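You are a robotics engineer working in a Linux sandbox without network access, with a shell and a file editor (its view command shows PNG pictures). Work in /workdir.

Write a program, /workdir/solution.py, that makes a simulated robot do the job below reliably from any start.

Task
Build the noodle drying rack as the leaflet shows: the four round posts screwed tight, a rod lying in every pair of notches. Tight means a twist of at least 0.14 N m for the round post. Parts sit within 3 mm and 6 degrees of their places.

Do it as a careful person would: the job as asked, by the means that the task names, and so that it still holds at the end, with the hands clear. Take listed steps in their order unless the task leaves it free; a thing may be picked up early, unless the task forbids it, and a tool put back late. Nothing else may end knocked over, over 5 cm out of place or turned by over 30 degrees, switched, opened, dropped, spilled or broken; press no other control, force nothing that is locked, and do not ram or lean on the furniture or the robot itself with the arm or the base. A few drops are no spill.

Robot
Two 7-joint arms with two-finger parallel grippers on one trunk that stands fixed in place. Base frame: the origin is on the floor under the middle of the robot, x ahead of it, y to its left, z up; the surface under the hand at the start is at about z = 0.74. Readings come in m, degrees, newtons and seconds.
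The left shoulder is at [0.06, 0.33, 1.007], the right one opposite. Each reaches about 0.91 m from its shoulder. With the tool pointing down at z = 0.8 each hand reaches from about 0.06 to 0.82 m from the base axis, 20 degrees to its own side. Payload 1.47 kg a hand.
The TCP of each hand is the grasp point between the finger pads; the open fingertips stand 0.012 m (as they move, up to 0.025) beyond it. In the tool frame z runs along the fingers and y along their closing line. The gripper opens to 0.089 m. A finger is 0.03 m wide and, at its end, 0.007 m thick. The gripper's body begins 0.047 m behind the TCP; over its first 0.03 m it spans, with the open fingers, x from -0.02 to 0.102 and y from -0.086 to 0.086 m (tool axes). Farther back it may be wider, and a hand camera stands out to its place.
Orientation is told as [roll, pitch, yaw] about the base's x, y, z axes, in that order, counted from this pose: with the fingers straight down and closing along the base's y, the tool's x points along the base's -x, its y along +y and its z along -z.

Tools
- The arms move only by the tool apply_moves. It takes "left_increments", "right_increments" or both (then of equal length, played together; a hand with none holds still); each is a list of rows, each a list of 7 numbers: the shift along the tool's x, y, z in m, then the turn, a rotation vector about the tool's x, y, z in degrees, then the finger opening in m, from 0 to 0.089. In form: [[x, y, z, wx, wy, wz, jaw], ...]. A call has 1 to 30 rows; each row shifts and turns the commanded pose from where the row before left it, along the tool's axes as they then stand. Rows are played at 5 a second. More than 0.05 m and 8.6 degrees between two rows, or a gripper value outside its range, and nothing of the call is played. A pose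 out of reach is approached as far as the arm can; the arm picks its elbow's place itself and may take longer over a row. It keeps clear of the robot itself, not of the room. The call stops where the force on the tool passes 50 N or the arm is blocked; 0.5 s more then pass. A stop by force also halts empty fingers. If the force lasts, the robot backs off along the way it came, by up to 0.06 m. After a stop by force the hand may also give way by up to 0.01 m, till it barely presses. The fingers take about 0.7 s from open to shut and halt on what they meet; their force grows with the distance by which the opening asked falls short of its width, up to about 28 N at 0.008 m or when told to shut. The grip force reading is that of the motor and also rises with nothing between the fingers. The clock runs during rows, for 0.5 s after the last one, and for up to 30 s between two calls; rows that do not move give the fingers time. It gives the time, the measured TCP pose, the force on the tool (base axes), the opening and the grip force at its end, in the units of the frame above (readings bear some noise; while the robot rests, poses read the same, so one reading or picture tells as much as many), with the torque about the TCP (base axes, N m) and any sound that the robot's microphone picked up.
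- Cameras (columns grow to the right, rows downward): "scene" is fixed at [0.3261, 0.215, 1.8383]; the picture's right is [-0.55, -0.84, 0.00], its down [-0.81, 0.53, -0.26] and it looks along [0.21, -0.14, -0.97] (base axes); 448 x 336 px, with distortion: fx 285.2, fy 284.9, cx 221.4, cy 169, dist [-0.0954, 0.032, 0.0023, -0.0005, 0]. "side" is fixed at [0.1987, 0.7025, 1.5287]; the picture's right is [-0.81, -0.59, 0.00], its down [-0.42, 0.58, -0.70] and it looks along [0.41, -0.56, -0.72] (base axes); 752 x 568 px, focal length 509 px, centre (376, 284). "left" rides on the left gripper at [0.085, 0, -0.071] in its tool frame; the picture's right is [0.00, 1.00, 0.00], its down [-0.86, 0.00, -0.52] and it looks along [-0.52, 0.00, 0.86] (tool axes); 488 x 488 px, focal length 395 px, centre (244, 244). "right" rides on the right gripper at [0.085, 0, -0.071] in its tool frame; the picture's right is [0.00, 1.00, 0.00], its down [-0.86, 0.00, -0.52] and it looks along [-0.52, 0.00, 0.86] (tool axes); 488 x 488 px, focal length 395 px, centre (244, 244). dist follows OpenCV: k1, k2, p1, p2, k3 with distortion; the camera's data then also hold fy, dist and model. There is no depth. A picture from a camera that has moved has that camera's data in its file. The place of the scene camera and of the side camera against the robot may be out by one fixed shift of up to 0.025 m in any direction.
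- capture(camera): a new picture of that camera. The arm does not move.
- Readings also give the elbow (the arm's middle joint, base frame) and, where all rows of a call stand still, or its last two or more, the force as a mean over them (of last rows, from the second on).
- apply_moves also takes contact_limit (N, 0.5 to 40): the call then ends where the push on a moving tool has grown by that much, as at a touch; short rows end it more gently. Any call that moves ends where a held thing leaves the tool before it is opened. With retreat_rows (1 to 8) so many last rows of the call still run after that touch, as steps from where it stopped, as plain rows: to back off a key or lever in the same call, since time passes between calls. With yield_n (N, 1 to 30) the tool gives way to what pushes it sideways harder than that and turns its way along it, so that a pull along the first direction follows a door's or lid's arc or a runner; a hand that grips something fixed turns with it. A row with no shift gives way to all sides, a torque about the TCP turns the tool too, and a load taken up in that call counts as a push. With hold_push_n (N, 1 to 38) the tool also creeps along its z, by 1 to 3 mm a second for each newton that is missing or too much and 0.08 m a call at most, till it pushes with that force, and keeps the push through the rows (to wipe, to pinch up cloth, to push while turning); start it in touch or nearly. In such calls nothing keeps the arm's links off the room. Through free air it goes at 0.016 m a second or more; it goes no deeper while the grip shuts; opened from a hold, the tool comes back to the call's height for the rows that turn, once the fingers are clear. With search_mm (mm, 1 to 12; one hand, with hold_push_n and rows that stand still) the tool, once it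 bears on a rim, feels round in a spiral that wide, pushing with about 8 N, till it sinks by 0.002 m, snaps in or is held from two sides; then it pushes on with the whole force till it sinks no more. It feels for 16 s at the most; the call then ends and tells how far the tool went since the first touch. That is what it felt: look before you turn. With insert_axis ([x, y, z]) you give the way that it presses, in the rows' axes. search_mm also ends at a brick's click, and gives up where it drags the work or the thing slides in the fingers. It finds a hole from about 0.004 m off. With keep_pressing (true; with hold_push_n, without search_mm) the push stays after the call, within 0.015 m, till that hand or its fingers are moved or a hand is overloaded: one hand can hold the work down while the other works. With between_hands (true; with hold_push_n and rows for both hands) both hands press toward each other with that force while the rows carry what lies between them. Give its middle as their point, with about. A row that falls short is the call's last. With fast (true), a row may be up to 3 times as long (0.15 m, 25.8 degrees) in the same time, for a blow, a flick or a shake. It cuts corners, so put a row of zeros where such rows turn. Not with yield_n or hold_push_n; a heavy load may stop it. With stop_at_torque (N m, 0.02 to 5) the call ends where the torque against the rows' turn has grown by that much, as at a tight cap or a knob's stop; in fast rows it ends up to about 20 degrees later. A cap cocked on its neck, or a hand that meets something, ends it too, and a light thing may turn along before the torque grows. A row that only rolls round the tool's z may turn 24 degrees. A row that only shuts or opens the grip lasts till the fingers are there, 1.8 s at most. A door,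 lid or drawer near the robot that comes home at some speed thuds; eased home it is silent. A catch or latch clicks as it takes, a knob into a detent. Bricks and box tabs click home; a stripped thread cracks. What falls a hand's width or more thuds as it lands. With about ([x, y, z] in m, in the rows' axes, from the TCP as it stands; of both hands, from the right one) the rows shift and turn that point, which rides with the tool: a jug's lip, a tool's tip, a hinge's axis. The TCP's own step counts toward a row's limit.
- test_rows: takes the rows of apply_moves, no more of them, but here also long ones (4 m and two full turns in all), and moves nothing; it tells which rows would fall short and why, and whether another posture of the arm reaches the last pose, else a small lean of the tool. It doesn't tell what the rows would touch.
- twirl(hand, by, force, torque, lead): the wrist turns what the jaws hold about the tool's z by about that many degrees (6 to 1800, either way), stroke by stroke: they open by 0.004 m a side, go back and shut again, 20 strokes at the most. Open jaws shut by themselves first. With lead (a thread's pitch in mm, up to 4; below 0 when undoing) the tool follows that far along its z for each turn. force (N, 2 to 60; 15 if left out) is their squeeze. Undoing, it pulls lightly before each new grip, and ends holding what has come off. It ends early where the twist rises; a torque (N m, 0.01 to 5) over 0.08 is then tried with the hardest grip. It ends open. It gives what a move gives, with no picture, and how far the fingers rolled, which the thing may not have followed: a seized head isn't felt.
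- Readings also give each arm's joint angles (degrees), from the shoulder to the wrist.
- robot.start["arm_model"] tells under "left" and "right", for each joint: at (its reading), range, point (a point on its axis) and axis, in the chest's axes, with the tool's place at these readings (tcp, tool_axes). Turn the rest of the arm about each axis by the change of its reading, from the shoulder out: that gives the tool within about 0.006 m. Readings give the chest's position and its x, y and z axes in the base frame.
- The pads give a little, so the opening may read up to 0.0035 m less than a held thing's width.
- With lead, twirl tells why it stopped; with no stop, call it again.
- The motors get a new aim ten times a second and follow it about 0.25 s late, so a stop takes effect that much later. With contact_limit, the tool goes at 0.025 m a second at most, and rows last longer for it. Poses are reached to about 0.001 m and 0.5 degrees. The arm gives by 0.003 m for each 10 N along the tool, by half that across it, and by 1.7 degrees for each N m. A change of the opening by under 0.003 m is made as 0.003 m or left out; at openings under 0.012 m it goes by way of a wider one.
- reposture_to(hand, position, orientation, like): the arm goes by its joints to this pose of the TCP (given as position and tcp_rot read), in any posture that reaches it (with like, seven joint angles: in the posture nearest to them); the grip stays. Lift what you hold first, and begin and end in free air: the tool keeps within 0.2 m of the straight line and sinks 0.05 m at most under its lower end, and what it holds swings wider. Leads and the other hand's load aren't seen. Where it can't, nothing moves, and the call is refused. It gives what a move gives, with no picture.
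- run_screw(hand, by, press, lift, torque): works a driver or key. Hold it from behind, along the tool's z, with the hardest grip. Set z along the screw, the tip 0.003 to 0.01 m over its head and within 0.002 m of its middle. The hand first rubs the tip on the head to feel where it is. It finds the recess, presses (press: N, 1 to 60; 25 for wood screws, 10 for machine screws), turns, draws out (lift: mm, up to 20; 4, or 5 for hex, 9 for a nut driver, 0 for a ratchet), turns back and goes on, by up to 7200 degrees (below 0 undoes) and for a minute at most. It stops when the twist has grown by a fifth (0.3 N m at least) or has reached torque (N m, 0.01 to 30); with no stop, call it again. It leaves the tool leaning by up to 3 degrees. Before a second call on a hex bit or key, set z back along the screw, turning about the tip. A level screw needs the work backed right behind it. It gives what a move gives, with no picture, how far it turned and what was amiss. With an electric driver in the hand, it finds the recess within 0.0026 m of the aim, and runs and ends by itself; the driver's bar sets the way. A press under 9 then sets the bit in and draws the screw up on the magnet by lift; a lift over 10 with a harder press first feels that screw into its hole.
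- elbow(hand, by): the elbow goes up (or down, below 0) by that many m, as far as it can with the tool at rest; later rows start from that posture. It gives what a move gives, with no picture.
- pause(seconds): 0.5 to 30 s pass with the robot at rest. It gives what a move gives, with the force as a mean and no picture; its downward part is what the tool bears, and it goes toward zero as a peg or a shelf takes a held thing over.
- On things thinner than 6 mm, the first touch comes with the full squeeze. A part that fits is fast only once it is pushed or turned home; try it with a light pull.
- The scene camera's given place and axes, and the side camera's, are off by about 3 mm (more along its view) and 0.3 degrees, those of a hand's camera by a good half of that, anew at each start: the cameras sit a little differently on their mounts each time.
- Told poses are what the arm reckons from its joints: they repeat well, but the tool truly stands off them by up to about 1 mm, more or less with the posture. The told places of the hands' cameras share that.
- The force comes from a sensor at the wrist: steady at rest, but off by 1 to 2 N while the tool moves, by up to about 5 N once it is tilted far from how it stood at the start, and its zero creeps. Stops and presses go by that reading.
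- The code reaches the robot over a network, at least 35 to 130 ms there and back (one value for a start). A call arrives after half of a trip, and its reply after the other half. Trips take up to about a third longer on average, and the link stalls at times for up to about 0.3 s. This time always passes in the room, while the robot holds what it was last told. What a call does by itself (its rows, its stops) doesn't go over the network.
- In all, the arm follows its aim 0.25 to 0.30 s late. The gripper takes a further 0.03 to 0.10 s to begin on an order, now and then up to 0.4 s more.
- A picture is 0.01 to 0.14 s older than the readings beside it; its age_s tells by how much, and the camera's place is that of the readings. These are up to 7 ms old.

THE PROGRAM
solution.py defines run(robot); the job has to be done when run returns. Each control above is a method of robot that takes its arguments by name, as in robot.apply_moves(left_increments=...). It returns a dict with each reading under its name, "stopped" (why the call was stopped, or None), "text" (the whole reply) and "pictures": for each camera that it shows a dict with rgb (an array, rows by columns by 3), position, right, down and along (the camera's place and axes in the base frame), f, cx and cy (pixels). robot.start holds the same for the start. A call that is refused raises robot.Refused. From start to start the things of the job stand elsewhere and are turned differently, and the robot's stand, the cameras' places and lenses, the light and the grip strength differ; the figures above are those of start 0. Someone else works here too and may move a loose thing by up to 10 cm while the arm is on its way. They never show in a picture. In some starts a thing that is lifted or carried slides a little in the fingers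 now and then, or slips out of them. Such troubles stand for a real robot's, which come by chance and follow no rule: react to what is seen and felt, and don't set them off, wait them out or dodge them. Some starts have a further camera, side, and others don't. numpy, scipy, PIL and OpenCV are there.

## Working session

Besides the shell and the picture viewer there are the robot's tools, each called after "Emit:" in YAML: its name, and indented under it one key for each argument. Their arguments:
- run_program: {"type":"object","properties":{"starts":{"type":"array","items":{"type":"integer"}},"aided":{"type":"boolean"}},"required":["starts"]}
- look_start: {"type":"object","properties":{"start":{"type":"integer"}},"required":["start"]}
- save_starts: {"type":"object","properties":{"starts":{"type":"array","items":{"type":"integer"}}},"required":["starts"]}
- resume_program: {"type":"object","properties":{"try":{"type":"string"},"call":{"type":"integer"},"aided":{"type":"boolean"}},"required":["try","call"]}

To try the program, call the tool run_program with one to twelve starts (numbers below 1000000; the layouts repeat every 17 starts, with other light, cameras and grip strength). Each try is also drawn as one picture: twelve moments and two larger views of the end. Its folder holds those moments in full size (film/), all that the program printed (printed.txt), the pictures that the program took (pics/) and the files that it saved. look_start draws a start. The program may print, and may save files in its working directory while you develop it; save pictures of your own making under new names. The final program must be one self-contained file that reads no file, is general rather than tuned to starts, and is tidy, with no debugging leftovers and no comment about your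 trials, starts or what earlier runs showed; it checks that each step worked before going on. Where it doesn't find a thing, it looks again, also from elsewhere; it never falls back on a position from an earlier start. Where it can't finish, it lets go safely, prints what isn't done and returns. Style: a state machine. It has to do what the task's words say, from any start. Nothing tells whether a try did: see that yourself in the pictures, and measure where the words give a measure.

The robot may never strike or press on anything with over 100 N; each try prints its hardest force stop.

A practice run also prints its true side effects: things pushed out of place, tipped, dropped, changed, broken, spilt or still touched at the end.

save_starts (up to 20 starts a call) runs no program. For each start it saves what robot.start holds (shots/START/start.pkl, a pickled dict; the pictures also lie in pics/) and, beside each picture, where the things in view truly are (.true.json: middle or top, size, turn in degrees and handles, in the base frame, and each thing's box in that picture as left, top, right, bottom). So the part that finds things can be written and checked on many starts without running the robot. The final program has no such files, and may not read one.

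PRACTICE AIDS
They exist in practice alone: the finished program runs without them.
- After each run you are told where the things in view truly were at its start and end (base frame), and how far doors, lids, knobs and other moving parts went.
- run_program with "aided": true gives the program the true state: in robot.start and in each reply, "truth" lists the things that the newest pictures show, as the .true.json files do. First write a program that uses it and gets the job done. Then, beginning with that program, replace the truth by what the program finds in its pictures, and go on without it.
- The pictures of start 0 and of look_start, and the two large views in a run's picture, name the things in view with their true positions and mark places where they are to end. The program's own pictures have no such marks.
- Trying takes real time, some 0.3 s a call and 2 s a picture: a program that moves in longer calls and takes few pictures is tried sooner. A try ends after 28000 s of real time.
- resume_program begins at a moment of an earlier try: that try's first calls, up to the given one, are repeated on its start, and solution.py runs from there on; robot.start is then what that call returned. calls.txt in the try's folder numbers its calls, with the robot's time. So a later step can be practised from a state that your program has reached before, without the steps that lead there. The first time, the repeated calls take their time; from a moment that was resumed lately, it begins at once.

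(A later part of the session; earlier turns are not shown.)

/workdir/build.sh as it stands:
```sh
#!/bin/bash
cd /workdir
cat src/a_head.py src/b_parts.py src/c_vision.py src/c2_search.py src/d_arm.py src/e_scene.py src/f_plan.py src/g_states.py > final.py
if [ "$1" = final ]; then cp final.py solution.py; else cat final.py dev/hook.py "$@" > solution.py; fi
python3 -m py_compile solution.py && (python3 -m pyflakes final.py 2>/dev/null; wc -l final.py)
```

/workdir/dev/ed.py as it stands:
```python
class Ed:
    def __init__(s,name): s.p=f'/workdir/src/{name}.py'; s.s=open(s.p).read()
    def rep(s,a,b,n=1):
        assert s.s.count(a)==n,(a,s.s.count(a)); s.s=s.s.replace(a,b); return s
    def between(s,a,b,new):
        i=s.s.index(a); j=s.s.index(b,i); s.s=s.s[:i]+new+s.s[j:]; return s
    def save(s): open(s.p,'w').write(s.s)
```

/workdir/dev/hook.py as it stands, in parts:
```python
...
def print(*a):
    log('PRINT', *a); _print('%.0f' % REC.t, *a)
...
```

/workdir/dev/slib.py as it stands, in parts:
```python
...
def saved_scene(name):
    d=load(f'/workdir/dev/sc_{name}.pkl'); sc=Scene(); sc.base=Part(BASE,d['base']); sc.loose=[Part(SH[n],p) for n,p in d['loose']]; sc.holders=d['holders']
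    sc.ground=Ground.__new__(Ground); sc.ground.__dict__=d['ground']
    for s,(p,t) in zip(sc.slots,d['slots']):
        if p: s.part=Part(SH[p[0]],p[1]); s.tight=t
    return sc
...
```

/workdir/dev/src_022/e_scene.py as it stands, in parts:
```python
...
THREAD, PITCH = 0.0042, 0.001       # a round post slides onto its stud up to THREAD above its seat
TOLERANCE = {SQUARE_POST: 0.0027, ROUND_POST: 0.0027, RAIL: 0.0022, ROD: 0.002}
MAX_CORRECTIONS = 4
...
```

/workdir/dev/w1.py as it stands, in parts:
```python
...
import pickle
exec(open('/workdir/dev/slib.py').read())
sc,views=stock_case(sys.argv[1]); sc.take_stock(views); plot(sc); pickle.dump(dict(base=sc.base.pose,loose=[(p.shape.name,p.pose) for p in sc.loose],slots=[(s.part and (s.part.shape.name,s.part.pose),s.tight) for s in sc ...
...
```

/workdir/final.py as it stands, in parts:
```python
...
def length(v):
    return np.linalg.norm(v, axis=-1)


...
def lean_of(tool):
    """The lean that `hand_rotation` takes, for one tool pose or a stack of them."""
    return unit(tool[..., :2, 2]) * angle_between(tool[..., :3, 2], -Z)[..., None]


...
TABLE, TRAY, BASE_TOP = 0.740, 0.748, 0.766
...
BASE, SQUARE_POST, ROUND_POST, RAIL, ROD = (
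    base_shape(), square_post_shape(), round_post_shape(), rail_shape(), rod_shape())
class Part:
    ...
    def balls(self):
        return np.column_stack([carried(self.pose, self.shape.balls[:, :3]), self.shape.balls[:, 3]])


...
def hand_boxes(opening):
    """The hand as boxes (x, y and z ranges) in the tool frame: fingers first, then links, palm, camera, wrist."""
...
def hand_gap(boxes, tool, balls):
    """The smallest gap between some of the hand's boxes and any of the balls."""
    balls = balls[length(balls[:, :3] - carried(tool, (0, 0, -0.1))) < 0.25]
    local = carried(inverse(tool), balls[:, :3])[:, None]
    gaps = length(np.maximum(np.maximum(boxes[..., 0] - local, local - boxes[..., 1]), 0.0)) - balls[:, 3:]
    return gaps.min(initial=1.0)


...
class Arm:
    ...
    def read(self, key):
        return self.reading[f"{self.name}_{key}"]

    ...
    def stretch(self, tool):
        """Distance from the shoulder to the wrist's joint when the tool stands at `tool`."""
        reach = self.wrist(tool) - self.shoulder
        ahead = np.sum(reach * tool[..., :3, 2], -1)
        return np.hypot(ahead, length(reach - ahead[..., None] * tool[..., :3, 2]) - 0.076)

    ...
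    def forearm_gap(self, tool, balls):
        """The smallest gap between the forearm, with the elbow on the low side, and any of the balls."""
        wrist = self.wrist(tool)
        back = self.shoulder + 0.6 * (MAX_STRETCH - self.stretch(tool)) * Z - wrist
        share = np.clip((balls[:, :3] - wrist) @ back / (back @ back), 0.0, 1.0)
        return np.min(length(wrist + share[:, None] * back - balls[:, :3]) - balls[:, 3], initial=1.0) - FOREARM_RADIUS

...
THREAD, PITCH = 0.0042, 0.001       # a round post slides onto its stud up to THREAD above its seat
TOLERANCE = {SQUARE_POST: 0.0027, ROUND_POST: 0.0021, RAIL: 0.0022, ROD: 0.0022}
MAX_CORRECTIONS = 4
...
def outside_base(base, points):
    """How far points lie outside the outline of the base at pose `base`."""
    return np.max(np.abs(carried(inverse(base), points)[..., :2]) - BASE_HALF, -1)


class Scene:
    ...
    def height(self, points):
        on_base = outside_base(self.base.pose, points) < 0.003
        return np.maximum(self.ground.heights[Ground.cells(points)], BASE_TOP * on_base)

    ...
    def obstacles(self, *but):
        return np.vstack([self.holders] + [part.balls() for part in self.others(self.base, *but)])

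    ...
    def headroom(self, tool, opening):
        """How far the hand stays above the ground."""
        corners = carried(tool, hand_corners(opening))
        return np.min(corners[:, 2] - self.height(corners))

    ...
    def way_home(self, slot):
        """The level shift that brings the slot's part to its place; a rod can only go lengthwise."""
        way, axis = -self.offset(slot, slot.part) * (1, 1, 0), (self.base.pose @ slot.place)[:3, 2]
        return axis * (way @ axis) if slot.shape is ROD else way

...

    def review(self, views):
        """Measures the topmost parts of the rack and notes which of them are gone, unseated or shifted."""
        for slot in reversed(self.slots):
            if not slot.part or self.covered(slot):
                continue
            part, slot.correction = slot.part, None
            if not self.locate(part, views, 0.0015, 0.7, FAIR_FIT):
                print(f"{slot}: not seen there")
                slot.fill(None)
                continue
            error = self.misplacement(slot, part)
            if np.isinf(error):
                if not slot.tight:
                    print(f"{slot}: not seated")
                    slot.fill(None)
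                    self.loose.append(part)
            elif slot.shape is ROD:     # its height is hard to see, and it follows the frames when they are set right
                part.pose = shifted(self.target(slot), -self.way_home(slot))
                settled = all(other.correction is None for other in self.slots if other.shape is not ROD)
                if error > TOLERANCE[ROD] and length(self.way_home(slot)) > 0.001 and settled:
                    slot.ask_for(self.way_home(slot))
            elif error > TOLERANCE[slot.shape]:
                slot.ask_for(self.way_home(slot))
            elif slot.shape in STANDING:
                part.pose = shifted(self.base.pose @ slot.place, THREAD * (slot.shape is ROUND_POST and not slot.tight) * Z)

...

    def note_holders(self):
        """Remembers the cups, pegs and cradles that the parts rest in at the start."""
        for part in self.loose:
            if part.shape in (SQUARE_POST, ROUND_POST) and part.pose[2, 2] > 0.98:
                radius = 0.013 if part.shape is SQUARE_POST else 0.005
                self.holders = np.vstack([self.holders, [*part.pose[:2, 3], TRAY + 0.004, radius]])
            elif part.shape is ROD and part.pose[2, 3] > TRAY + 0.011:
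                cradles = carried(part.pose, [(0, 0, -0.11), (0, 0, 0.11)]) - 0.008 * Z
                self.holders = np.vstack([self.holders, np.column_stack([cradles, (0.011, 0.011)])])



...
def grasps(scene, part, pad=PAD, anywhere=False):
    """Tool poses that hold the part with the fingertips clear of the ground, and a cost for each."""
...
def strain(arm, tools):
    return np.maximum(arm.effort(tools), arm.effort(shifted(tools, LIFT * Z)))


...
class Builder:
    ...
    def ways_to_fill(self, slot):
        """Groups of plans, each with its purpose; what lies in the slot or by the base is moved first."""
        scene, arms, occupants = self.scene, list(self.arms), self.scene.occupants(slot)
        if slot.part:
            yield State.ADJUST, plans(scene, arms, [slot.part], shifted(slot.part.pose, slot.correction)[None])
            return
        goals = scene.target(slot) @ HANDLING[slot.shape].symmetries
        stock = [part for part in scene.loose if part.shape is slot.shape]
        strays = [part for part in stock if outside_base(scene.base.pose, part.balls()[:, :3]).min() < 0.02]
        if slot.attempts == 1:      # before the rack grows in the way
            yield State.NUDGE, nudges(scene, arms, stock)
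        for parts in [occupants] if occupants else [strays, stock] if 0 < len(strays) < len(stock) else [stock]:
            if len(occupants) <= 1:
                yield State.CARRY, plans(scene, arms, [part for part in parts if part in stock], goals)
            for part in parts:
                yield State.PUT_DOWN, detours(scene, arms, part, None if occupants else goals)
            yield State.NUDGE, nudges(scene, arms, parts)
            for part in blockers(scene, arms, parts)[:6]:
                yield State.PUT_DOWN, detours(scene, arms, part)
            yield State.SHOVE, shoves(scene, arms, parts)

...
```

View /workdir/v/a.png

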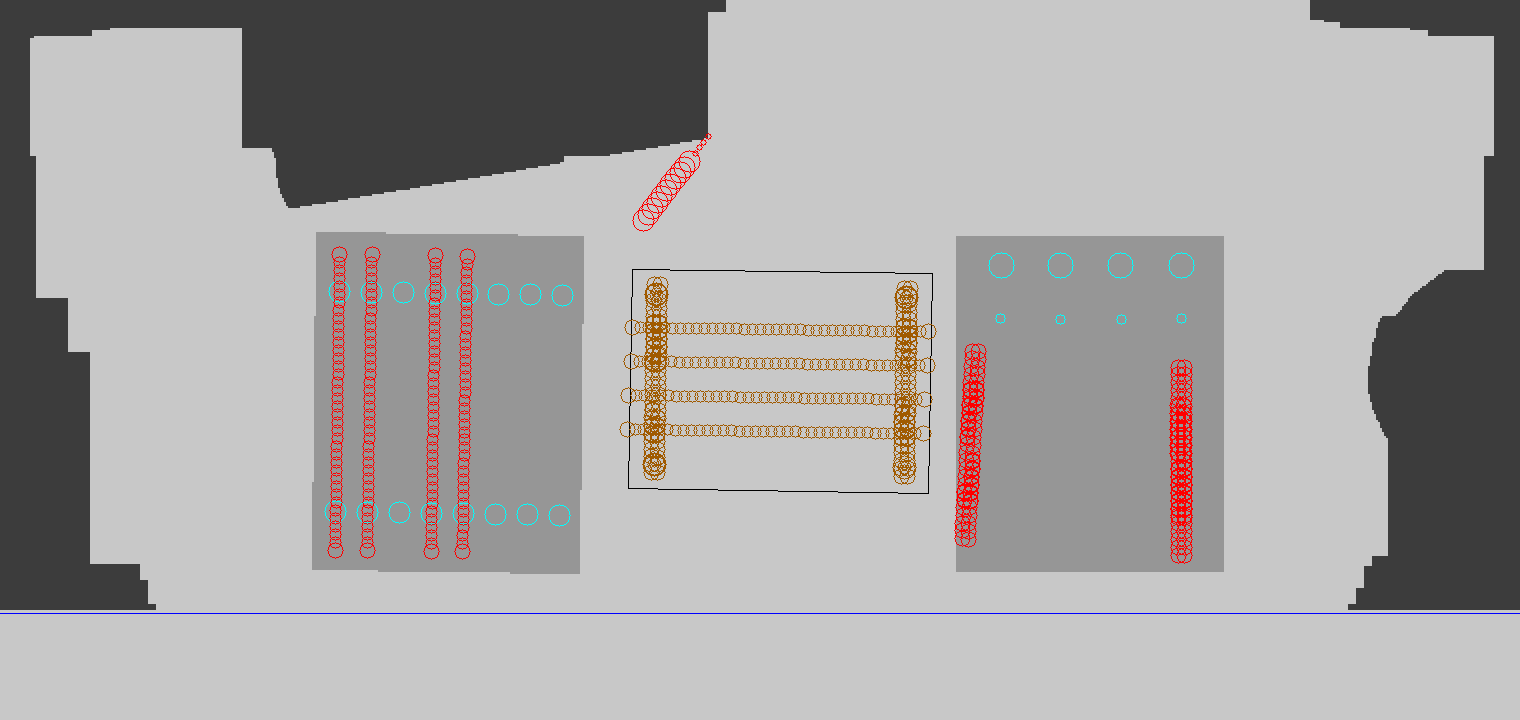

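```bash
cd /workdir && cat > dev/w2.py <<'E'
import sys,time
exec(open('/workdir/dev/slib.py').read())
sc=saved_scene(sys.argv[1])
part=[p for p in sc.loose if p.shape is ROUND_POST][0]
def report():
    tools,costs=grasps(sc,part,anywhere=True)
    for a in arms:
        st=strain(a,tools); ok=np.isfinite(st)
        rows=[]
        for t,s in zip(tools[ok],st[ok]):
            ob=sc.obstacles(part)
            rows.append((round(float(s),1),lean_of(t).round(),round(hand_gap(hand_boxes(0.037),t,ob),4),round(a.forearm_gap(t,ob),4),round(sc.headroom(t,0.037),4), t[:3,3].round(3),round(float(a.stretch(t)),3)))
        print(a.name,len(tools),ok.sum())
        for r in rows: print('  ',r)
report()
for s in sc.slots[10:]: s.part=None
report()
E
python3 dev/w2.py 024_start3_848
```

```text
right 58 0
left 58 18
   (1.9, array([ 6., -5.]), np.float64(-0.011), np.float64(-0.0396), np.float64(0.002), array([0.757, 0.103, 0.768]), 0.626)
   (0.8, array([ 6., -5.]), np.float64(-0.011), np.float64(-0.0337), np.float64(0.002), array([0.742, 0.114, 0.768]), 0.608)
   (1.6, array([12., -9.]), np.float64(-0.011), np.float64(-0.037), np.float64(0.002), array([0.77 , 0.093, 0.769]), 0.614)
   (1.0, array([12., -9.]), np.float64(-0.011), np.float64(-0.0311), np.float64(0.002), array([0.755, 0.104, 0.769]), 0.598)
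   (0.9, array([12., -9.]), np.float64(-0.011), np.float64(-0.0246), np.float64(0.002), array([0.74 , 0.116, 0.769]), 0.58)
   (1.6, array([ 17., -13.]), np.float64(-0.011), np.float64(-0.0283), np.float64(0.002), array([0.767, 0.095, 0.77 ]), 0.588)
   (1.6, array([ 17., -13.]), np.float64(-0.011), np.float64(-0.0217), np.float64(0.002), array([0.753, 0.106, 0.77 ]), 0.572)
   (1.6, array([ 17., -13.]), np.float64(-0.011), np.float64(-0.0118), np.float64(0.002), array([0.738, 0.118, 0.77 ]), 0.554)
   (2.7, array([ 24., -18.]), np.float64(-0.011), np.float64(-0.0181), np.float64(0.002), array([0.765, 0.097, 0.771]), 0.562)
   (2.7, array([ 24., -18.]), np.float64(-0.011), np.float64(-0.0065), np.float64(0.002), array([0.75 , 0.108, 0.771]), 0.546)
   (2.7, array([ 24., -18.]), np.float64(-0.012), np.float64(0.0079), np.float64(0.002), array([0.735, 0.12 , 0.771]), 0.528)
   (4.0, array([ 30., -23.]), np.float64(-0.011), np.float64(0.0016), np.float64(0.002), array([0.761, 0.1  , 0.77 ]), 0.541)
   (4.0, array([ 30., -23.]), np.float64(-0.0099), np.float64(0.0166), np.float64(0.002), array([0.747, 0.111, 0.77 ]), 0.524)
   (4.0, array([ 30., -23.]), np.float64(-0.012), np.float64(0.0318), np.float64(0.002), array([0.732, 0.122, 0.77 ]), 0.507)
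   (5.6, array([ 36., -28.]), np.float64(-0.0104), np.float64(0.0079), np.float64(0.0033), array([0.768, 0.094, 0.771]), 0.536)
   (5.6, array([ 36., -28.]), np.float64(-0.0094), np.float64(0.0142), np.float64(0.002), array([0.758, 0.102, 0.77 ]), 0.524)
   (5.6, array([ 36., -28.]), np.float64(-0.012), np.float64(0.0218), np.float64(0.002), array([0.744, 0.113, 0.77 ]), 0.508)
   (5.6, array([ 36., -28.]), np.float64(-0.012), np.float64(0.0308), np.float64(0.002), array([0.729, 0.125, 0.77 ]), 0.491)
right 58 0
left 58 18
   (1.9, array([ 6., -5.]), np.float64(-0.008), np.float64(0.0439), np.float64(0.002), array([0.757, 0.103, 0.768]), 0.626)
   (0.8, array([ 6., -5.]), np.float64(-0.0094), np.float64(0.0463), np.float64(0.002), array([0.742, 0.114, 0.768]), 0.608)
   (1.6, array([12., -9.]), np.float64(-0.008), np.float64(0.0414), np.float64(0.002), array([0.77 , 0.093, 0.769]), 0.614)
   (1.0, array([12., -9.]), np.float64(-0.0094), np.float64(0.0435), np.float64(0.002), array([0.755, 0.104, 0.769]), 0.598)
   (0.9, array([12., -9.]), np.float64(-0.0094), np.float64(0.0455), np.float64(0.002), array([0.74 , 0.116, 0.769]), 0.58)
   (1.6, array([ 17., -13.]), np.float64(-0.0094), np.float64(0.037), np.float64(0.002), array([0.767, 0.095, 0.77 ]), 0.588)
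   (1.6, array([ 17., -13.]), np.float64(-0.0094), np.float64(0.0388), np.float64(0.002), array([0.753, 0.106, 0.77 ]), 0.572)
   (1.6, array([ 17., -13.]), np.float64(-0.0094), np.float64(0.0406), np.float64(0.002), array([0.738, 0.118, 0.77 ]), 0.554)
   (2.7, array([ 24., -18.]), np.float64(-0.0094), np.float64(0.0273), np.float64(0.002), array([0.765, 0.097, 0.771]), 0.562)
   (2.7, array([ 24., -18.]), np.float64(-0.0094), np.float64(0.0293), np.float64(0.002), array([0.75 , 0.108, 0.771]), 0.546)
   (2.7, array([ 24., -18.]), np.float64(-0.012), np.float64(0.0338), np.float64(0.002), array([0.735, 0.12 , 0.771]), 0.528)
   (4.0, array([ 30., -23.]), np.float64(-0.0094), np.float64(0.0166), np.float64(0.002), array([0.761, 0.1  , 0.77 ]), 0.541)
   (4.0, array([ 30., -23.]), np.float64(-0.0094), np.float64(0.0237), np.float64(0.002), array([0.747, 0.111, 0.77 ]), 0.524)
   (4.0, array([ 30., -23.]), np.float64(-0.012), np.float64(0.0318), np.float64(0.002), array([0.732, 0.122, 0.77 ]), 0.507)
   (5.6, array([ 36., -28.]), np.float64(-0.0094), np.float64(0.0079), np.float64(0.0033), array([0.768, 0.094, 0.771]), 0.536)
   (5.6, array([ 36., -28.]), np.float64(-0.0094), np.float64(0.0142), np.float64(0.002), array([0.758, 0.102, 0.77 ]), 0.524)
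   (5.6, array([ 36., -28.]), np.float64(-0.012), np.float64(0.0218), np.float64(0.002), array([0.744, 0.113, 0.77 ]), 0.508)
   (5.6, array([ 36., -28.]), np.float64(-0.012), np.float64(0.0308), np.float64(0.002), array([0.729, 0.125, 0.77 ]), 0.491)
```

```bash
cd /workdir && python3 -c "
import cv2,os
a=cv2.imread('start0/pics/000_side.png'); print(a.shape)
import glob
f=sorted(glob.glob('runs/024_start3/film/*')); print(f)
b=cv2.imread(f[5]); print(b.shape)
a=cv2.resize(a,None,fx=2,fy=2,interpolation=cv2.INTER_CUBIC)
os.remove('v/a.png'); cv2.imwrite('v/a.png',a)
"; cat start0/pics/000_side.json | head -50
```

```text
(568, 752, 3)
['runs/024_start3/film/00_0s.png', 'runs/024_start3/film/01_55s.png', 'runs/024_start3/film/02_122s.png', 'runs/024_start3/film/03_204s.png', 'runs/024_start3/film/04_289s.png', 'runs/024_start3/film/05_454s.png', 'runs/024_start3/film/06_632s.png', 'runs/024_start3/film/07_937s.png', 'runs/024_start3/film/08_1096s.png', 'runs/024_start3/film/09_1354s.png', 'runs/024_start3/film/10_1588s.png', 'runs/024_start3/film/11_1919s.png']
(400, 640, 3)
{"position": [0.1987, 0.7025, 1.5287], "right": [-0.8071, -0.5904, 0.0], "down": [-0.4228, 0.5781, -0.6979], "along": [0.412, -0.5633, -0.7162], "f": 509.1, "cx": 376.0, "cy": 284.0, "age_s": 0.093}
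```

View /workdir/v/a.png

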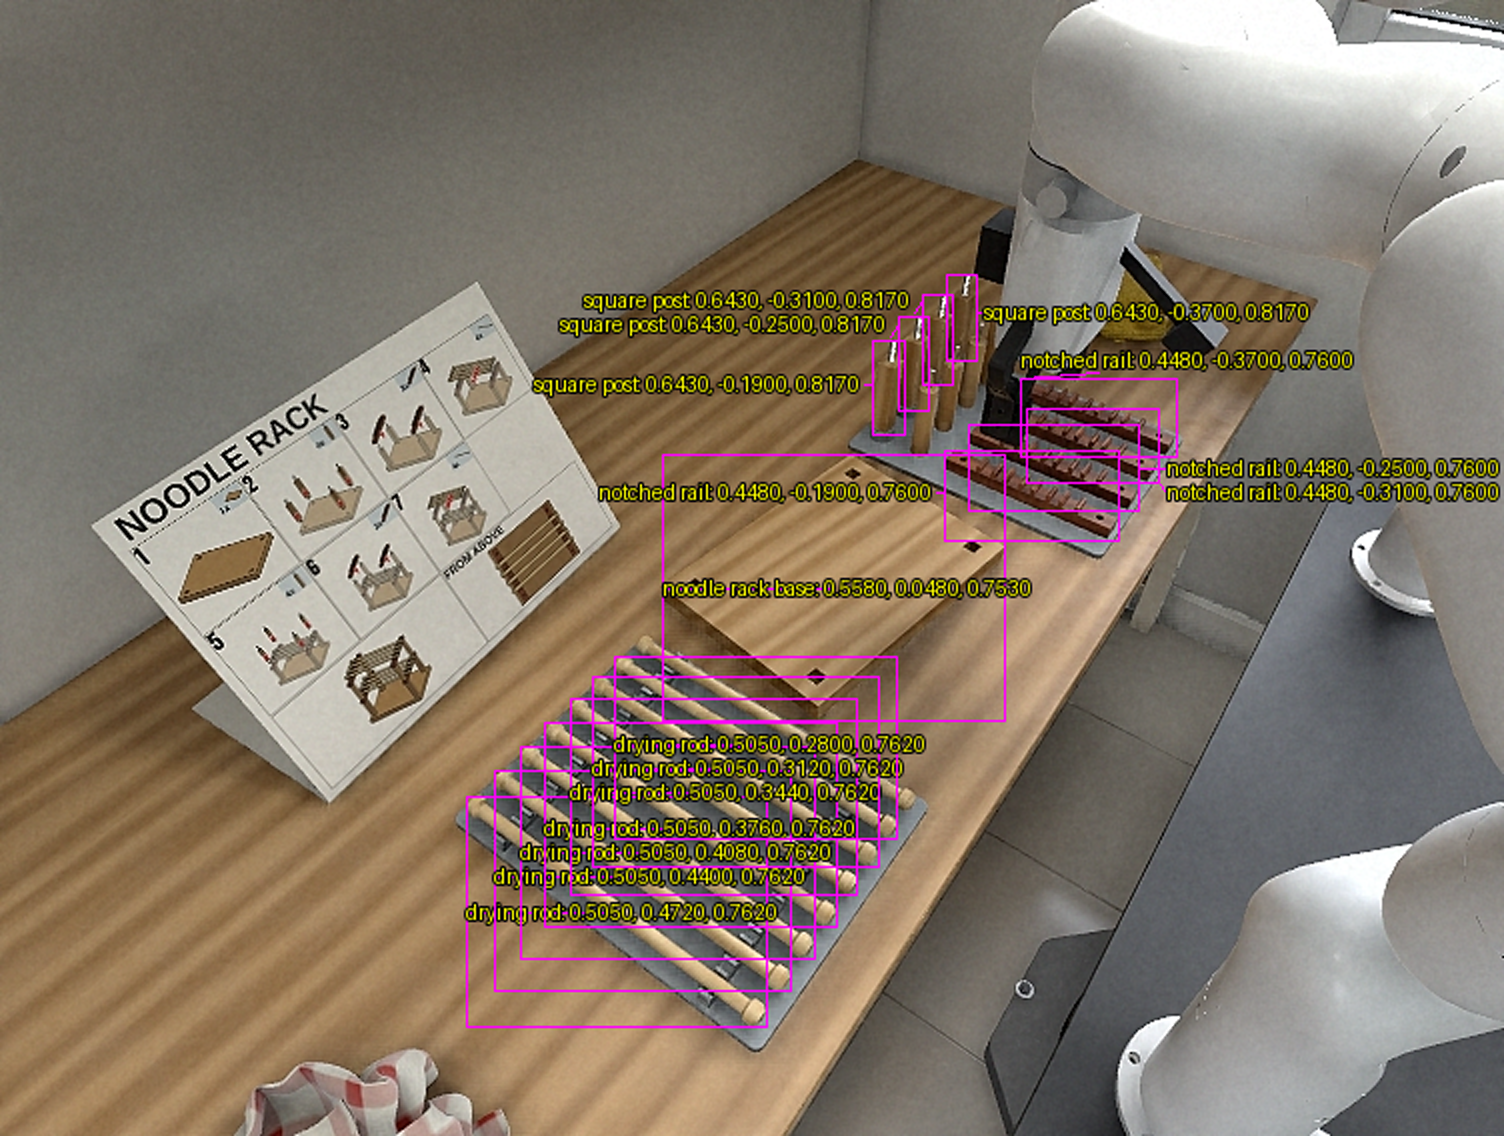

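```bash
cd /workdir && python3 dev/w1.py 024_start12_855 | head -16; python3 dev/w2.py 024_start12_855 | sed -e 's/np.float64//g' -e 's/array//g' | head -90; grep -n "PRINT\|PUT_DOWN" runs/024_start12/log.txt | cut -c1-150 | tail -22
```

```text
[[-0.008 -0.097  0.995  0.64 ]
 [ 0.001 -0.995 -0.097  0.046]
 [ 1.    -0.     0.008  0.75 ]
 [ 0.     0.     0.     1.   ]] [[ 0.002 -1.     0.     0.517]
 [ 1.     0.002 -0.    -0.024]
 [-0.    -0.     1.     0.766]
 [ 0.     0.     0.     1.   ]]
step 5, round post at [-0.125, 0.085, 0.111] on the base [ 0.4319 -0.1489  0.877 ]
right 115 29 0
left 115 35 0
carry 0 0.02030658721923828
detours 0 2.298816442489624
aloof 0 4.2989912033081055
4306
[0.672 0.032 0.751] 0 None 0
[ 0.672 -0.04   0.751] -30 None 0
right 115 29
   (1.9, ([0., 0.]), (-0.011), (-0.0045), (0.002), ([0.656, 0.045, 0.766]), 0.628)
   (2.2, ([ 8., -1.]), (-0.0107), (-0.0045), (0.002), ([0.69 , 0.041, 0.768]), 0.629)
   (1.2, ([ 8., -1.]), (-0.011), (-0.0151), (0.002), ([0.672, 0.043, 0.768]), 0.614)
   (0.6, ([ 8., -1.]), (-0.012), (-0.0246), (0.002), ([0.653, 0.045, 0.768]), 0.6)
   (2.4, ([15., -1.]), (-0.011), (-0.0092), (0.002), ([0.714, 0.039, 0.769]), 0.625)
   (1.8, ([15., -1.]), (-0.011), (-0.0164), (0.002), ([0.702, 0.04 , 0.769]), 0.616)
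   (1.3, ([15., -1.]), (-0.011), (-0.024), (0.002), ([0.688, 0.042, 0.769]), 0.605)
   (1.0, ([15., -1.]), (-0.012), (-0.0296), (0.002), ([0.67 , 0.043, 0.769]), 0.591)
   (1.1, ([15., -1.]), (-0.012), (-0.0293), (0.002), ([0.651, 0.045, 0.769]), 0.576)
   (1.9, ([22., -2.]), (-0.011), (-0.0278), (0.002), ([0.711, 0.039, 0.77 ]), 0.603)
   (1.8, ([22., -2.]), (-0.011), (-0.0313), (0.002), ([0.699, 0.04 , 0.77 ]), 0.593)
   (1.8, ([22., -2.]), (-0.012), (-0.0319), (0.002), ([0.685, 0.042, 0.77 ]), 0.583)
   (1.8, ([22., -2.]), (-0.012), (-0.0272), (0.002), ([0.667, 0.044, 0.77 ]), 0.569)
   (1.8, ([22., -2.]), (-0.012), (-0.0171), (0.002), ([0.648, 0.045, 0.77 ]), 0.555)
   (2.8, ([30., -3.]), (-0.012), (-0.0341), (0.002), ([0.707, 0.04 , 0.771]), 0.58)
   (2.8, ([30., -3.]), (-0.012), (-0.0302), (0.002), ([0.695, 0.041, 0.771]), 0.571)
   (2.8, ([30., -3.]), (-0.012), (-0.0231), (0.002), ([0.681, 0.042, 0.771]), 0.561)
   (2.9, ([30., -3.]), (-0.012), (-0.0112), (0.002), ([0.663, 0.044, 0.771]), 0.547)
   (2.9, ([30., -3.]), (-0.012), (0.0035), (0.002), ([0.644, 0.046, 0.771]), 0.534)
   (4.2, ([38., -4.]), (-0.012), (-0.0228), (0.002), ([0.703, 0.04 , 0.77 ]), 0.561)
   (4.2, ([38., -4.]), (-0.012), (-0.0141), (0.002), ([0.691, 0.041, 0.77 ]), 0.553)
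   (4.2, ([38., -4.]), (-0.012), (-0.0035), (0.002), ([0.677, 0.043, 0.77 ]), 0.542)
   (4.2, ([38., -4.]), (-0.012), (-0.0094), (0.002), ([0.659, 0.044, 0.77 ]), 0.529)
   (4.2, ([38., -4.]), (-0.012), (-0.0231), (0.002), ([0.64 , 0.046, 0.77 ]), 0.516)
   (5.8, ([46., -4.]), (-0.012), (-0.0264), (0.002), ([0.699, 0.04 , 0.77 ]), 0.547)
   (5.8, ([46., -4.]), (-0.012), (-0.0269), (0.002), ([0.687, 0.042, 0.77 ]), 0.538)
   (5.8, ([46., -4.]), (-0.012), (-0.0275), (0.002), ([0.673, 0.043, 0.77 ]), 0.528)
   (5.8, ([46., -4.]), (-0.012), (-0.0312), (0.002), ([0.655, 0.045, 0.77 ]), 0.515)
   (5.8, ([46., -4.]), (-0.012), (-0.0453), (0.002), ([0.636, 0.047, 0.77 ]), 0.502)
left 115 35
   (2.2, ([0., 0.]), (0.0336), (-0.0594), (0.002), ([0.707, 0.04 , 0.766]), 0.633)
   (1.1, ([0., 0.]), (0.0196), (-0.0562), (0.002), ([0.693, 0.041, 0.766]), 0.62)
   (0.3, ([0., 0.]), (0.0016), (-0.0519), (0.002), ([0.675, 0.043, 0.766]), 0.603)
   (0.0, ([0., 0.]), (-0.011), (-0.0472), (0.002), ([0.656, 0.045, 0.766]), 0.585)
   (0.9, ([ 8., -1.]), (0.0151), (-0.054), (0.002), ([0.716, 0.039, 0.768]), 0.61)
   (0.5, ([ 8., -1.]), (0.0032), (-0.051), (0.002), ([0.704, 0.04 , 0.768]), 0.599)
   (0.4, ([ 8., -1.]), (-0.0107), (-0.0475), (0.002), ([0.69 , 0.041, 0.768]), 0.586)
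   (0.4, ([ 8., -1.]), (-0.011), (-0.0429), (0.002), ([0.672, 0.043, 0.768]), 0.569)
   (0.4, ([ 8., -1.]), (-0.012), (-0.0377), (0.002), ([0.653, 0.045, 0.768]), 0.551)
   (1.5, ([-8.,  1.]), (0.0013), (-0.0566), (0.002), ([0.658, 0.044, 0.768]), 0.62)
   (0.9, ([15., -1.]), (-0.011), (-0.0485), (0.002), ([0.714, 0.039, 0.769]), 0.582)
   (0.9, ([15., -1.]), (-0.011), (-0.0452), (0.002), ([0.702, 0.04 , 0.769]), 0.57)
   (0.9, ([15., -1.]), (-0.011), (-0.0413), (0.002), ([0.688, 0.042, 0.769]), 0.557)
   (0.9, ([15., -1.]), (-0.012), (-0.037), (0.002), ([0.67 , 0.043, 0.769]), 0.54)
   (0.9, ([15., -1.]), (-0.012), (-0.0395), (0.002), ([0.651, 0.045, 0.769]), 0.523)
   (1.6, ([22., -2.]), (-0.011), (-0.0424), (0.002), ([0.711, 0.039, 0.77 ]), 0.556)
   (1.6, ([22., -2.]), (-0.011), (-0.0413), (0.002), ([0.699, 0.04 , 0.77 ]), 0.544)
   (1.6, ([22., -2.]), (-0.012), (-0.0436), (0.002), ([0.685, 0.042, 0.77 ]), 0.531)
   (1.6, ([22., -2.]), (-0.012), (-0.0466), (0.002), ([0.667, 0.044, 0.77 ]), 0.515)
   (1.6, ([22., -2.]), (-0.012), (-0.0498), (0.002), ([0.648, 0.045, 0.77 ]), 0.497)
   (2.7, ([30., -3.]), (-0.012), (-0.0518), (0.002), ([0.707, 0.04 , 0.771]), 0.529)
   (2.7, ([30., -3.]), (-0.012), (-0.0546), (0.002), ([0.695, 0.041, 0.771]), 0.518)
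   (2.7, ([30., -3.]), (-0.012), (-0.058), (0.002), ([0.681, 0.042, 0.771]), 0.505)
   (2.7, ([30., -3.]), (-0.012), (-0.0625), (0.002), ([0.663, 0.044, 0.771]), 0.489)
   (2.7, ([30., -3.]), (-0.012), (-0.0672), (0.002), ([0.644, 0.046, 0.771]), 0.471)
   (4.0, ([38., -4.]), (-0.012), (-0.065), (0.002), ([0.703, 0.04 , 0.77 ]), 0.508)
   (4.0, ([38., -4.]), (-0.012), (-0.0688), (0.002), ([0.691, 0.041, 0.77 ]), 0.497)
   (4.0, ([38., -4.]), (-0.012), (-0.0732), (0.002), ([0.677, 0.043, 0.77 ]), 0.484)
   (4.0, ([38., -4.]), (-0.012), (-0.0789), (0.002), ([0.659, 0.044, 0.77 ]), 0.468)
   (4.0, ([38., -4.]), (-0.012), (-0.079), (0.002), ([0.64 , 0.046, 0.77 ]), 0.45)
   (5.6, ([46., -4.]), (-0.012), (-0.08), (0.002), ([0.699, 0.04 , 0.77 ]), 0.492)
   (5.6, ([46., -4.]), (-0.012), (-0.0839), (0.002), ([0.687, 0.042, 0.77 ]), 0.481)
   (5.6, ([46., -4.]), (-0.012), (-0.087), (0.002), ([0.673, 0.043, 0.77 ]), 0.468)
   (5.6, ([46., -4.]), (-0.012), (-0.0828), (0.002), ([0.655, 0.045, 0.77 ]), 0.452)
   (5.6, ([46., -4.]), (-0.012), (-0.0745), (0.002), ([0.636, 0.047, 0.77 ]), 0.435)
right 115 29
   (1.9, ([0., 0.]), (-0.0094), (0.0442), (0.002), ([0.656, 0.045, 0.766]), 0.628)
   (2.2, ([ 8., -1.]), (0.0048), (0.0437), (0.002), ([0.69 , 0.041, 0.768]), 0.629)
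   (1.2, ([ 8., -1.]), (-0.008), (0.0448), (0.002), ([0.672, 0.043, 0.768]), 0.614)
   (0.6, ([ 8., -1.]), (-0.012), (0.0453), (0.002), ([0.653, 0.045, 0.768]), 0.6)
   (2.4, ([15., -1.]), (0.0137), (0.0399), (0.002), ([0.714, 0.039, 0.769]), 0.625)
   (1.8, ([15., -1.]), (0.0021), (0.0404), (0.002), ([0.702, 0.04 , 0.769]), 0.616)
   (1.3, ([15., -1.]), (-0.008), (0.0407), (0.002), ([0.688, 0.042, 0.769]), 0.605)
   (1.0, ([15., -1.]), (-0.012), (0.0407), (0.002), ([0.67 , 0.043, 0.769]), 0.591)
   (1.1, ([15., -1.]), (-0.012), (0.0399), (0.002), ([0.651, 0.045, 0.769]), 0.576)
   (1.9, ([22., -2.]), (-0.0044), (0.0326), (0.002), ([0.711, 0.039, 0.77 ]), 0.603)
   (1.8, ([22., -2.]), (-0.008), (0.0323), (0.002), ([0.699, 0.04 , 0.77 ]), 0.593)
   (1.8, ([22., -2.]), (-0.012), (0.0317), (0.002), ([0.685, 0.042, 0.77 ]), 0.583)
   (1.8, ([22., -2.]), (-0.012), (0.0303), (0.002), ([0.667, 0.044, 0.77 ]), 0.569)
   (1.8, ([22., -2.]), (-0.012), (0.0309), (0.002), ([0.648, 0.045, 0.77 ]), 0.555)
   (2.8, ([30., -3.]), (-0.012), (0.0166), (0.002), ([0.707, 0.04 , 0.771]), 0.58)
   (2.8, ([30., -3.]), (-0.012), (0.0155), (0.002), ([0.695, 0.041, 0.771]), 0.571)
   (2.8, ([30., -3.]), (-0.012), (0.016), (0.002), ([0.681, 0.042, 0.771]), 0.561)
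   (2.9, ([30., -3.]), (-0.012), (0.0156), (0.002), ([0.663, 0.044, 0.771]), 0.547)
   (2.9, ([30., -3.]), (-0.012), (0.0164), (0.002), ([0.644, 0.046, 0.771]), 0.534)
   (4.2, ([38., -4.]), (-0.012), (-0.0023), (0.002), ([0.703, 0.04 , 0.77 ]), 0.561)
   (4.2, ([38., -4.]), (-0.012), (-0.0038), (0.002), ([0.691, 0.041, 0.77 ]), 0.553)
   (4.2, ([38., -4.]), (-0.012), (-0.0035), (0.002), ([0.677, 0.043, 0.77 ]), 0.542)
   (4.2, ([38., -4.]), (-0.012), (-0.0036), (0.002), ([0.659, 0.044, 0.77 ]), 0.529)
1412: 818  1595.7 PRINT step 5, round post at [-0.125, 0.085, 0.111] on the base: no way to get a part there
1649: 932  1768.0 PRINT step 5, round post at [-0.125, 0.085, 0.111] on the base: no way to get a part there
1723: 971  1822.8     plan right [0.7028 0.041  0.7524] cost 7.3 lean [ 9.4111 14.1017] [14.9138 -6.8268] grip [-0.0665  0.      0.0145] PUT_DOWN
1733: 977  1858.5 PUT_DOWN right step 5, round post at [-0.125, 0.085, 0.111] on the base
1747: 988  1877.3     plan right [ 0.7458 -0.0062  0.7528] cost 10.2 lean [14.9991  0.1385] [30.0334 -0.3699] grip [-0.067   0.      0.0204] PUT_DOWN
1757: 994  1889.3 PUT_DOWN right step 5, round post at [-0.125, 0.085, 0.111] on the base
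1920:1098  2128.9 PRINT DROP rail at [ 0.5141 -0.34    1.0877] edge 0.396
1922:1099  2130.1 PRINT stopped while trying to bring it over its place and look at both: dropped on purpose
1925:1100  2131.1 PRINT a rail slipped out of the fingers
2068:1166  2250.1 PRINT DROP rail at [ 0.5461 -0.2464  1.0881] edge 0.396
2070:1167  2251.3 PRINT stopped while trying to bring it over its place and look at both: dropped on purpose
2073:1168  2252.3 PRINT a rail slipped out of the fingers
2236:1250  2383.9 PRINT DROP rod at [0.5474 0.0562 1.1274] edge 0.396
2238:1251  2384.9 PRINT stopped while trying to bring it over its place and look at both: dropped on purpose
2241:1252  2385.9 PRINT a rod slipped out of the fingers
2411:1349  2558.5 PRINT DROP rod at [0.6103 0.3353 1.112 ] edge 0.396
2413:1350  2559.5 PRINT stopped while trying to bring it over its place and look at both: dropped on purpose
2416:1351  2560.5 PRINT a rod slipped out of the fingers
2538:1428  2698.8 PRINT DROP rod at [0.5606 0.1622 1.137 ] edge 0.396
2540:1429  2699.8 PRINT stopped while trying to bring it over its place and look at both: dropped on purpose
2543:1430  2700.8 PRINT a rod slipped out of the fingers
2670:1503  2822.7 PRINT the rack is built
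```

View /workdir/v/a.png

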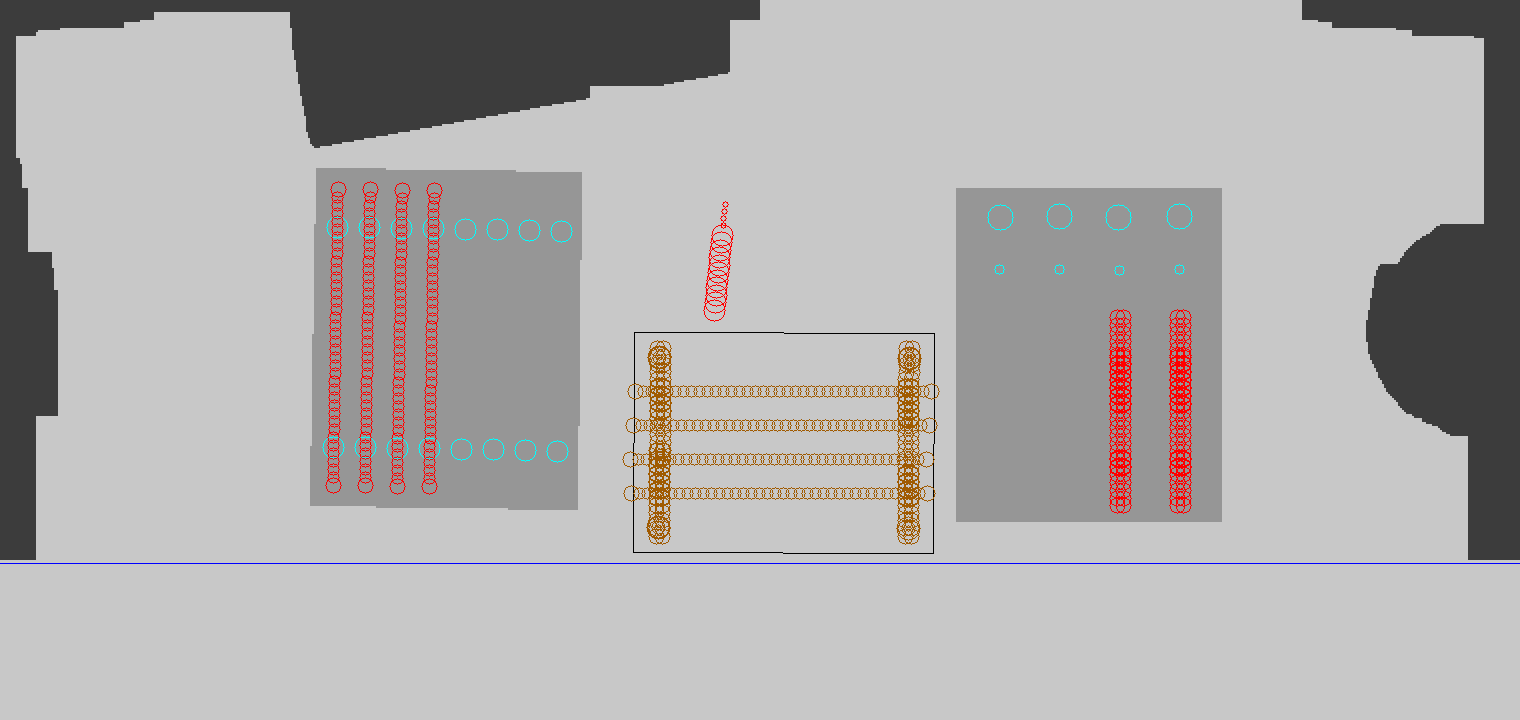

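```bash
cd /workdir && cp -r src dev/src_024 && python3 - <<'E'
exec(open('dev/ed.py').read())
Ed('g_states').rep('''        strays = [part for part in stock if outside_base(scene.base.pose, part.balls()[:, :3]).min() < 0.02]
''','''        strays = [part for part in stock if scene.is_astray(part)]
''').rep('what lies in the slot or by the base is moved first','what lies in the slot or astray is moved first').save()
Ed('e_scene').rep('''    def note_holders(self):''','''    def is_astray(self, part):
        """Whether the loose part lies off the trays or by the base, where the growing rack may shut it in."""
        return abs(self.height(part.middle) - TRAY) > 0.002 or outside_base(self.base.pose, part.balls()[:, :3]).min() < 0.02

    def note_holders(self):''').rep('''                settled = all(other.correction is None for other in self.slots if other.shape is not ROD)
                if error > TOLERANCE[ROD] and length(self.way_home(slot)) > 0.001 and settled:
''','''                if error > TOLERANCE[ROD] and length(self.way_home(slot)) > 0.001 and self.frames_at_rest():
''').rep('''    def review(self, views):''','''    def frames_at_rest(self):
        """Whether no frame is due to be shifted and no screwing is under way; either makes the rods creep."""
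        return (all(slot.correction is None for slot in self.slots if slot.shape is not ROD)
                and len({slot.done for slot in self.slots if slot.shape is ROUND_POST}) == 1)

    def review(self, views):''').rep("RAIL: 0.0022, ROD: 0.0022}","RAIL: 0.0022, ROD: 0.002}").save()
E
./build.sh && python3 dev/p2.py 1 5 9 15 2>&1 | tail -12
```

```text
2143 final.py
 NONE step 6, rail at [0.125, 0.0, 0.206] on the base [array([ 0.564, -0.541,  0.751])]
  detour ('right', array([ 0.696, -0.616,  0.746])) 0.2500343322753906
1  2:r22/22 2:r15/15 2:r15/15 2:r15/16 3:r15/15 3:r0/0 4:l0/0(0.15) 4:l0/0(0.18) 4:l0/0(0.22) 4:l0/0(0.25) 5:r30/30 5:r8/8 5:r8/8 5:r8/8 6:r22/22 7:l0/0(0.28) 7:l8/8(0.31) 7:l8/8(0.34) 7:l8/17(0.38)
 NONE step 6, rail at [0.125, 0.0, 0.206] on the base [array([ 0.569, -0.543,  0.752])]
  detour ('right', array([ 0.624, -0.616,  0.746])) 0.2851533889770508
5  2:r0/0 2:r0/0 2:r8/8 2:r0/1 3:r0/0 3:r0/0 4:l0/15(0.15) 4:l0/0(0.18) 4:l0/0(0.21) 4:l0/0(0.24) 5:r0/0 5:r0/0 5:r15/15 5:r0/0 6:r2/0 7:l0/15(0.28) 7:l0/15(0.31) 7:l0/0(0.34) 7:l0/0(0.41)
9  2:r15/15 2:r15/15 2:r15/15 2:r30/30 3:r0/0 3:r8/8 4:l8/7(0.20) 4:l0/0(0.23) 4:l0/0(0.26) 4:l0/0(0.29) 5:r8/8 5:r8/8 5:r8/8 5:r30/30 6:r0/0 6:r16/18 7:l8/17(0.33) 7:l8/8(0.36) 7:l8/8(0.39) 7:l8/8(0.42)
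 nudge left [0.614 0.168 0.75 ] [-0.    -0.012  0.   ] [-0. -0.] [-0.075  -0.      0.0289] 0.5084836483001709
15  2:r8/7 2:r8/8 2:r8/8 2:r8/7 3:r1/0 3:r0/0 4:l0/0(0.23) 4:l0/0(0.16) 4:l0/0(0.26) 4:l0/0(0.29) 5:r1/1 5:r0/0 5:r15/15 5:r0/0 6:r1/0 6:r2/1 7:l0/0(0.33) 7:l0/0(0.36) 7:l0/0(0.39) 7:l0/0(0.42)
```

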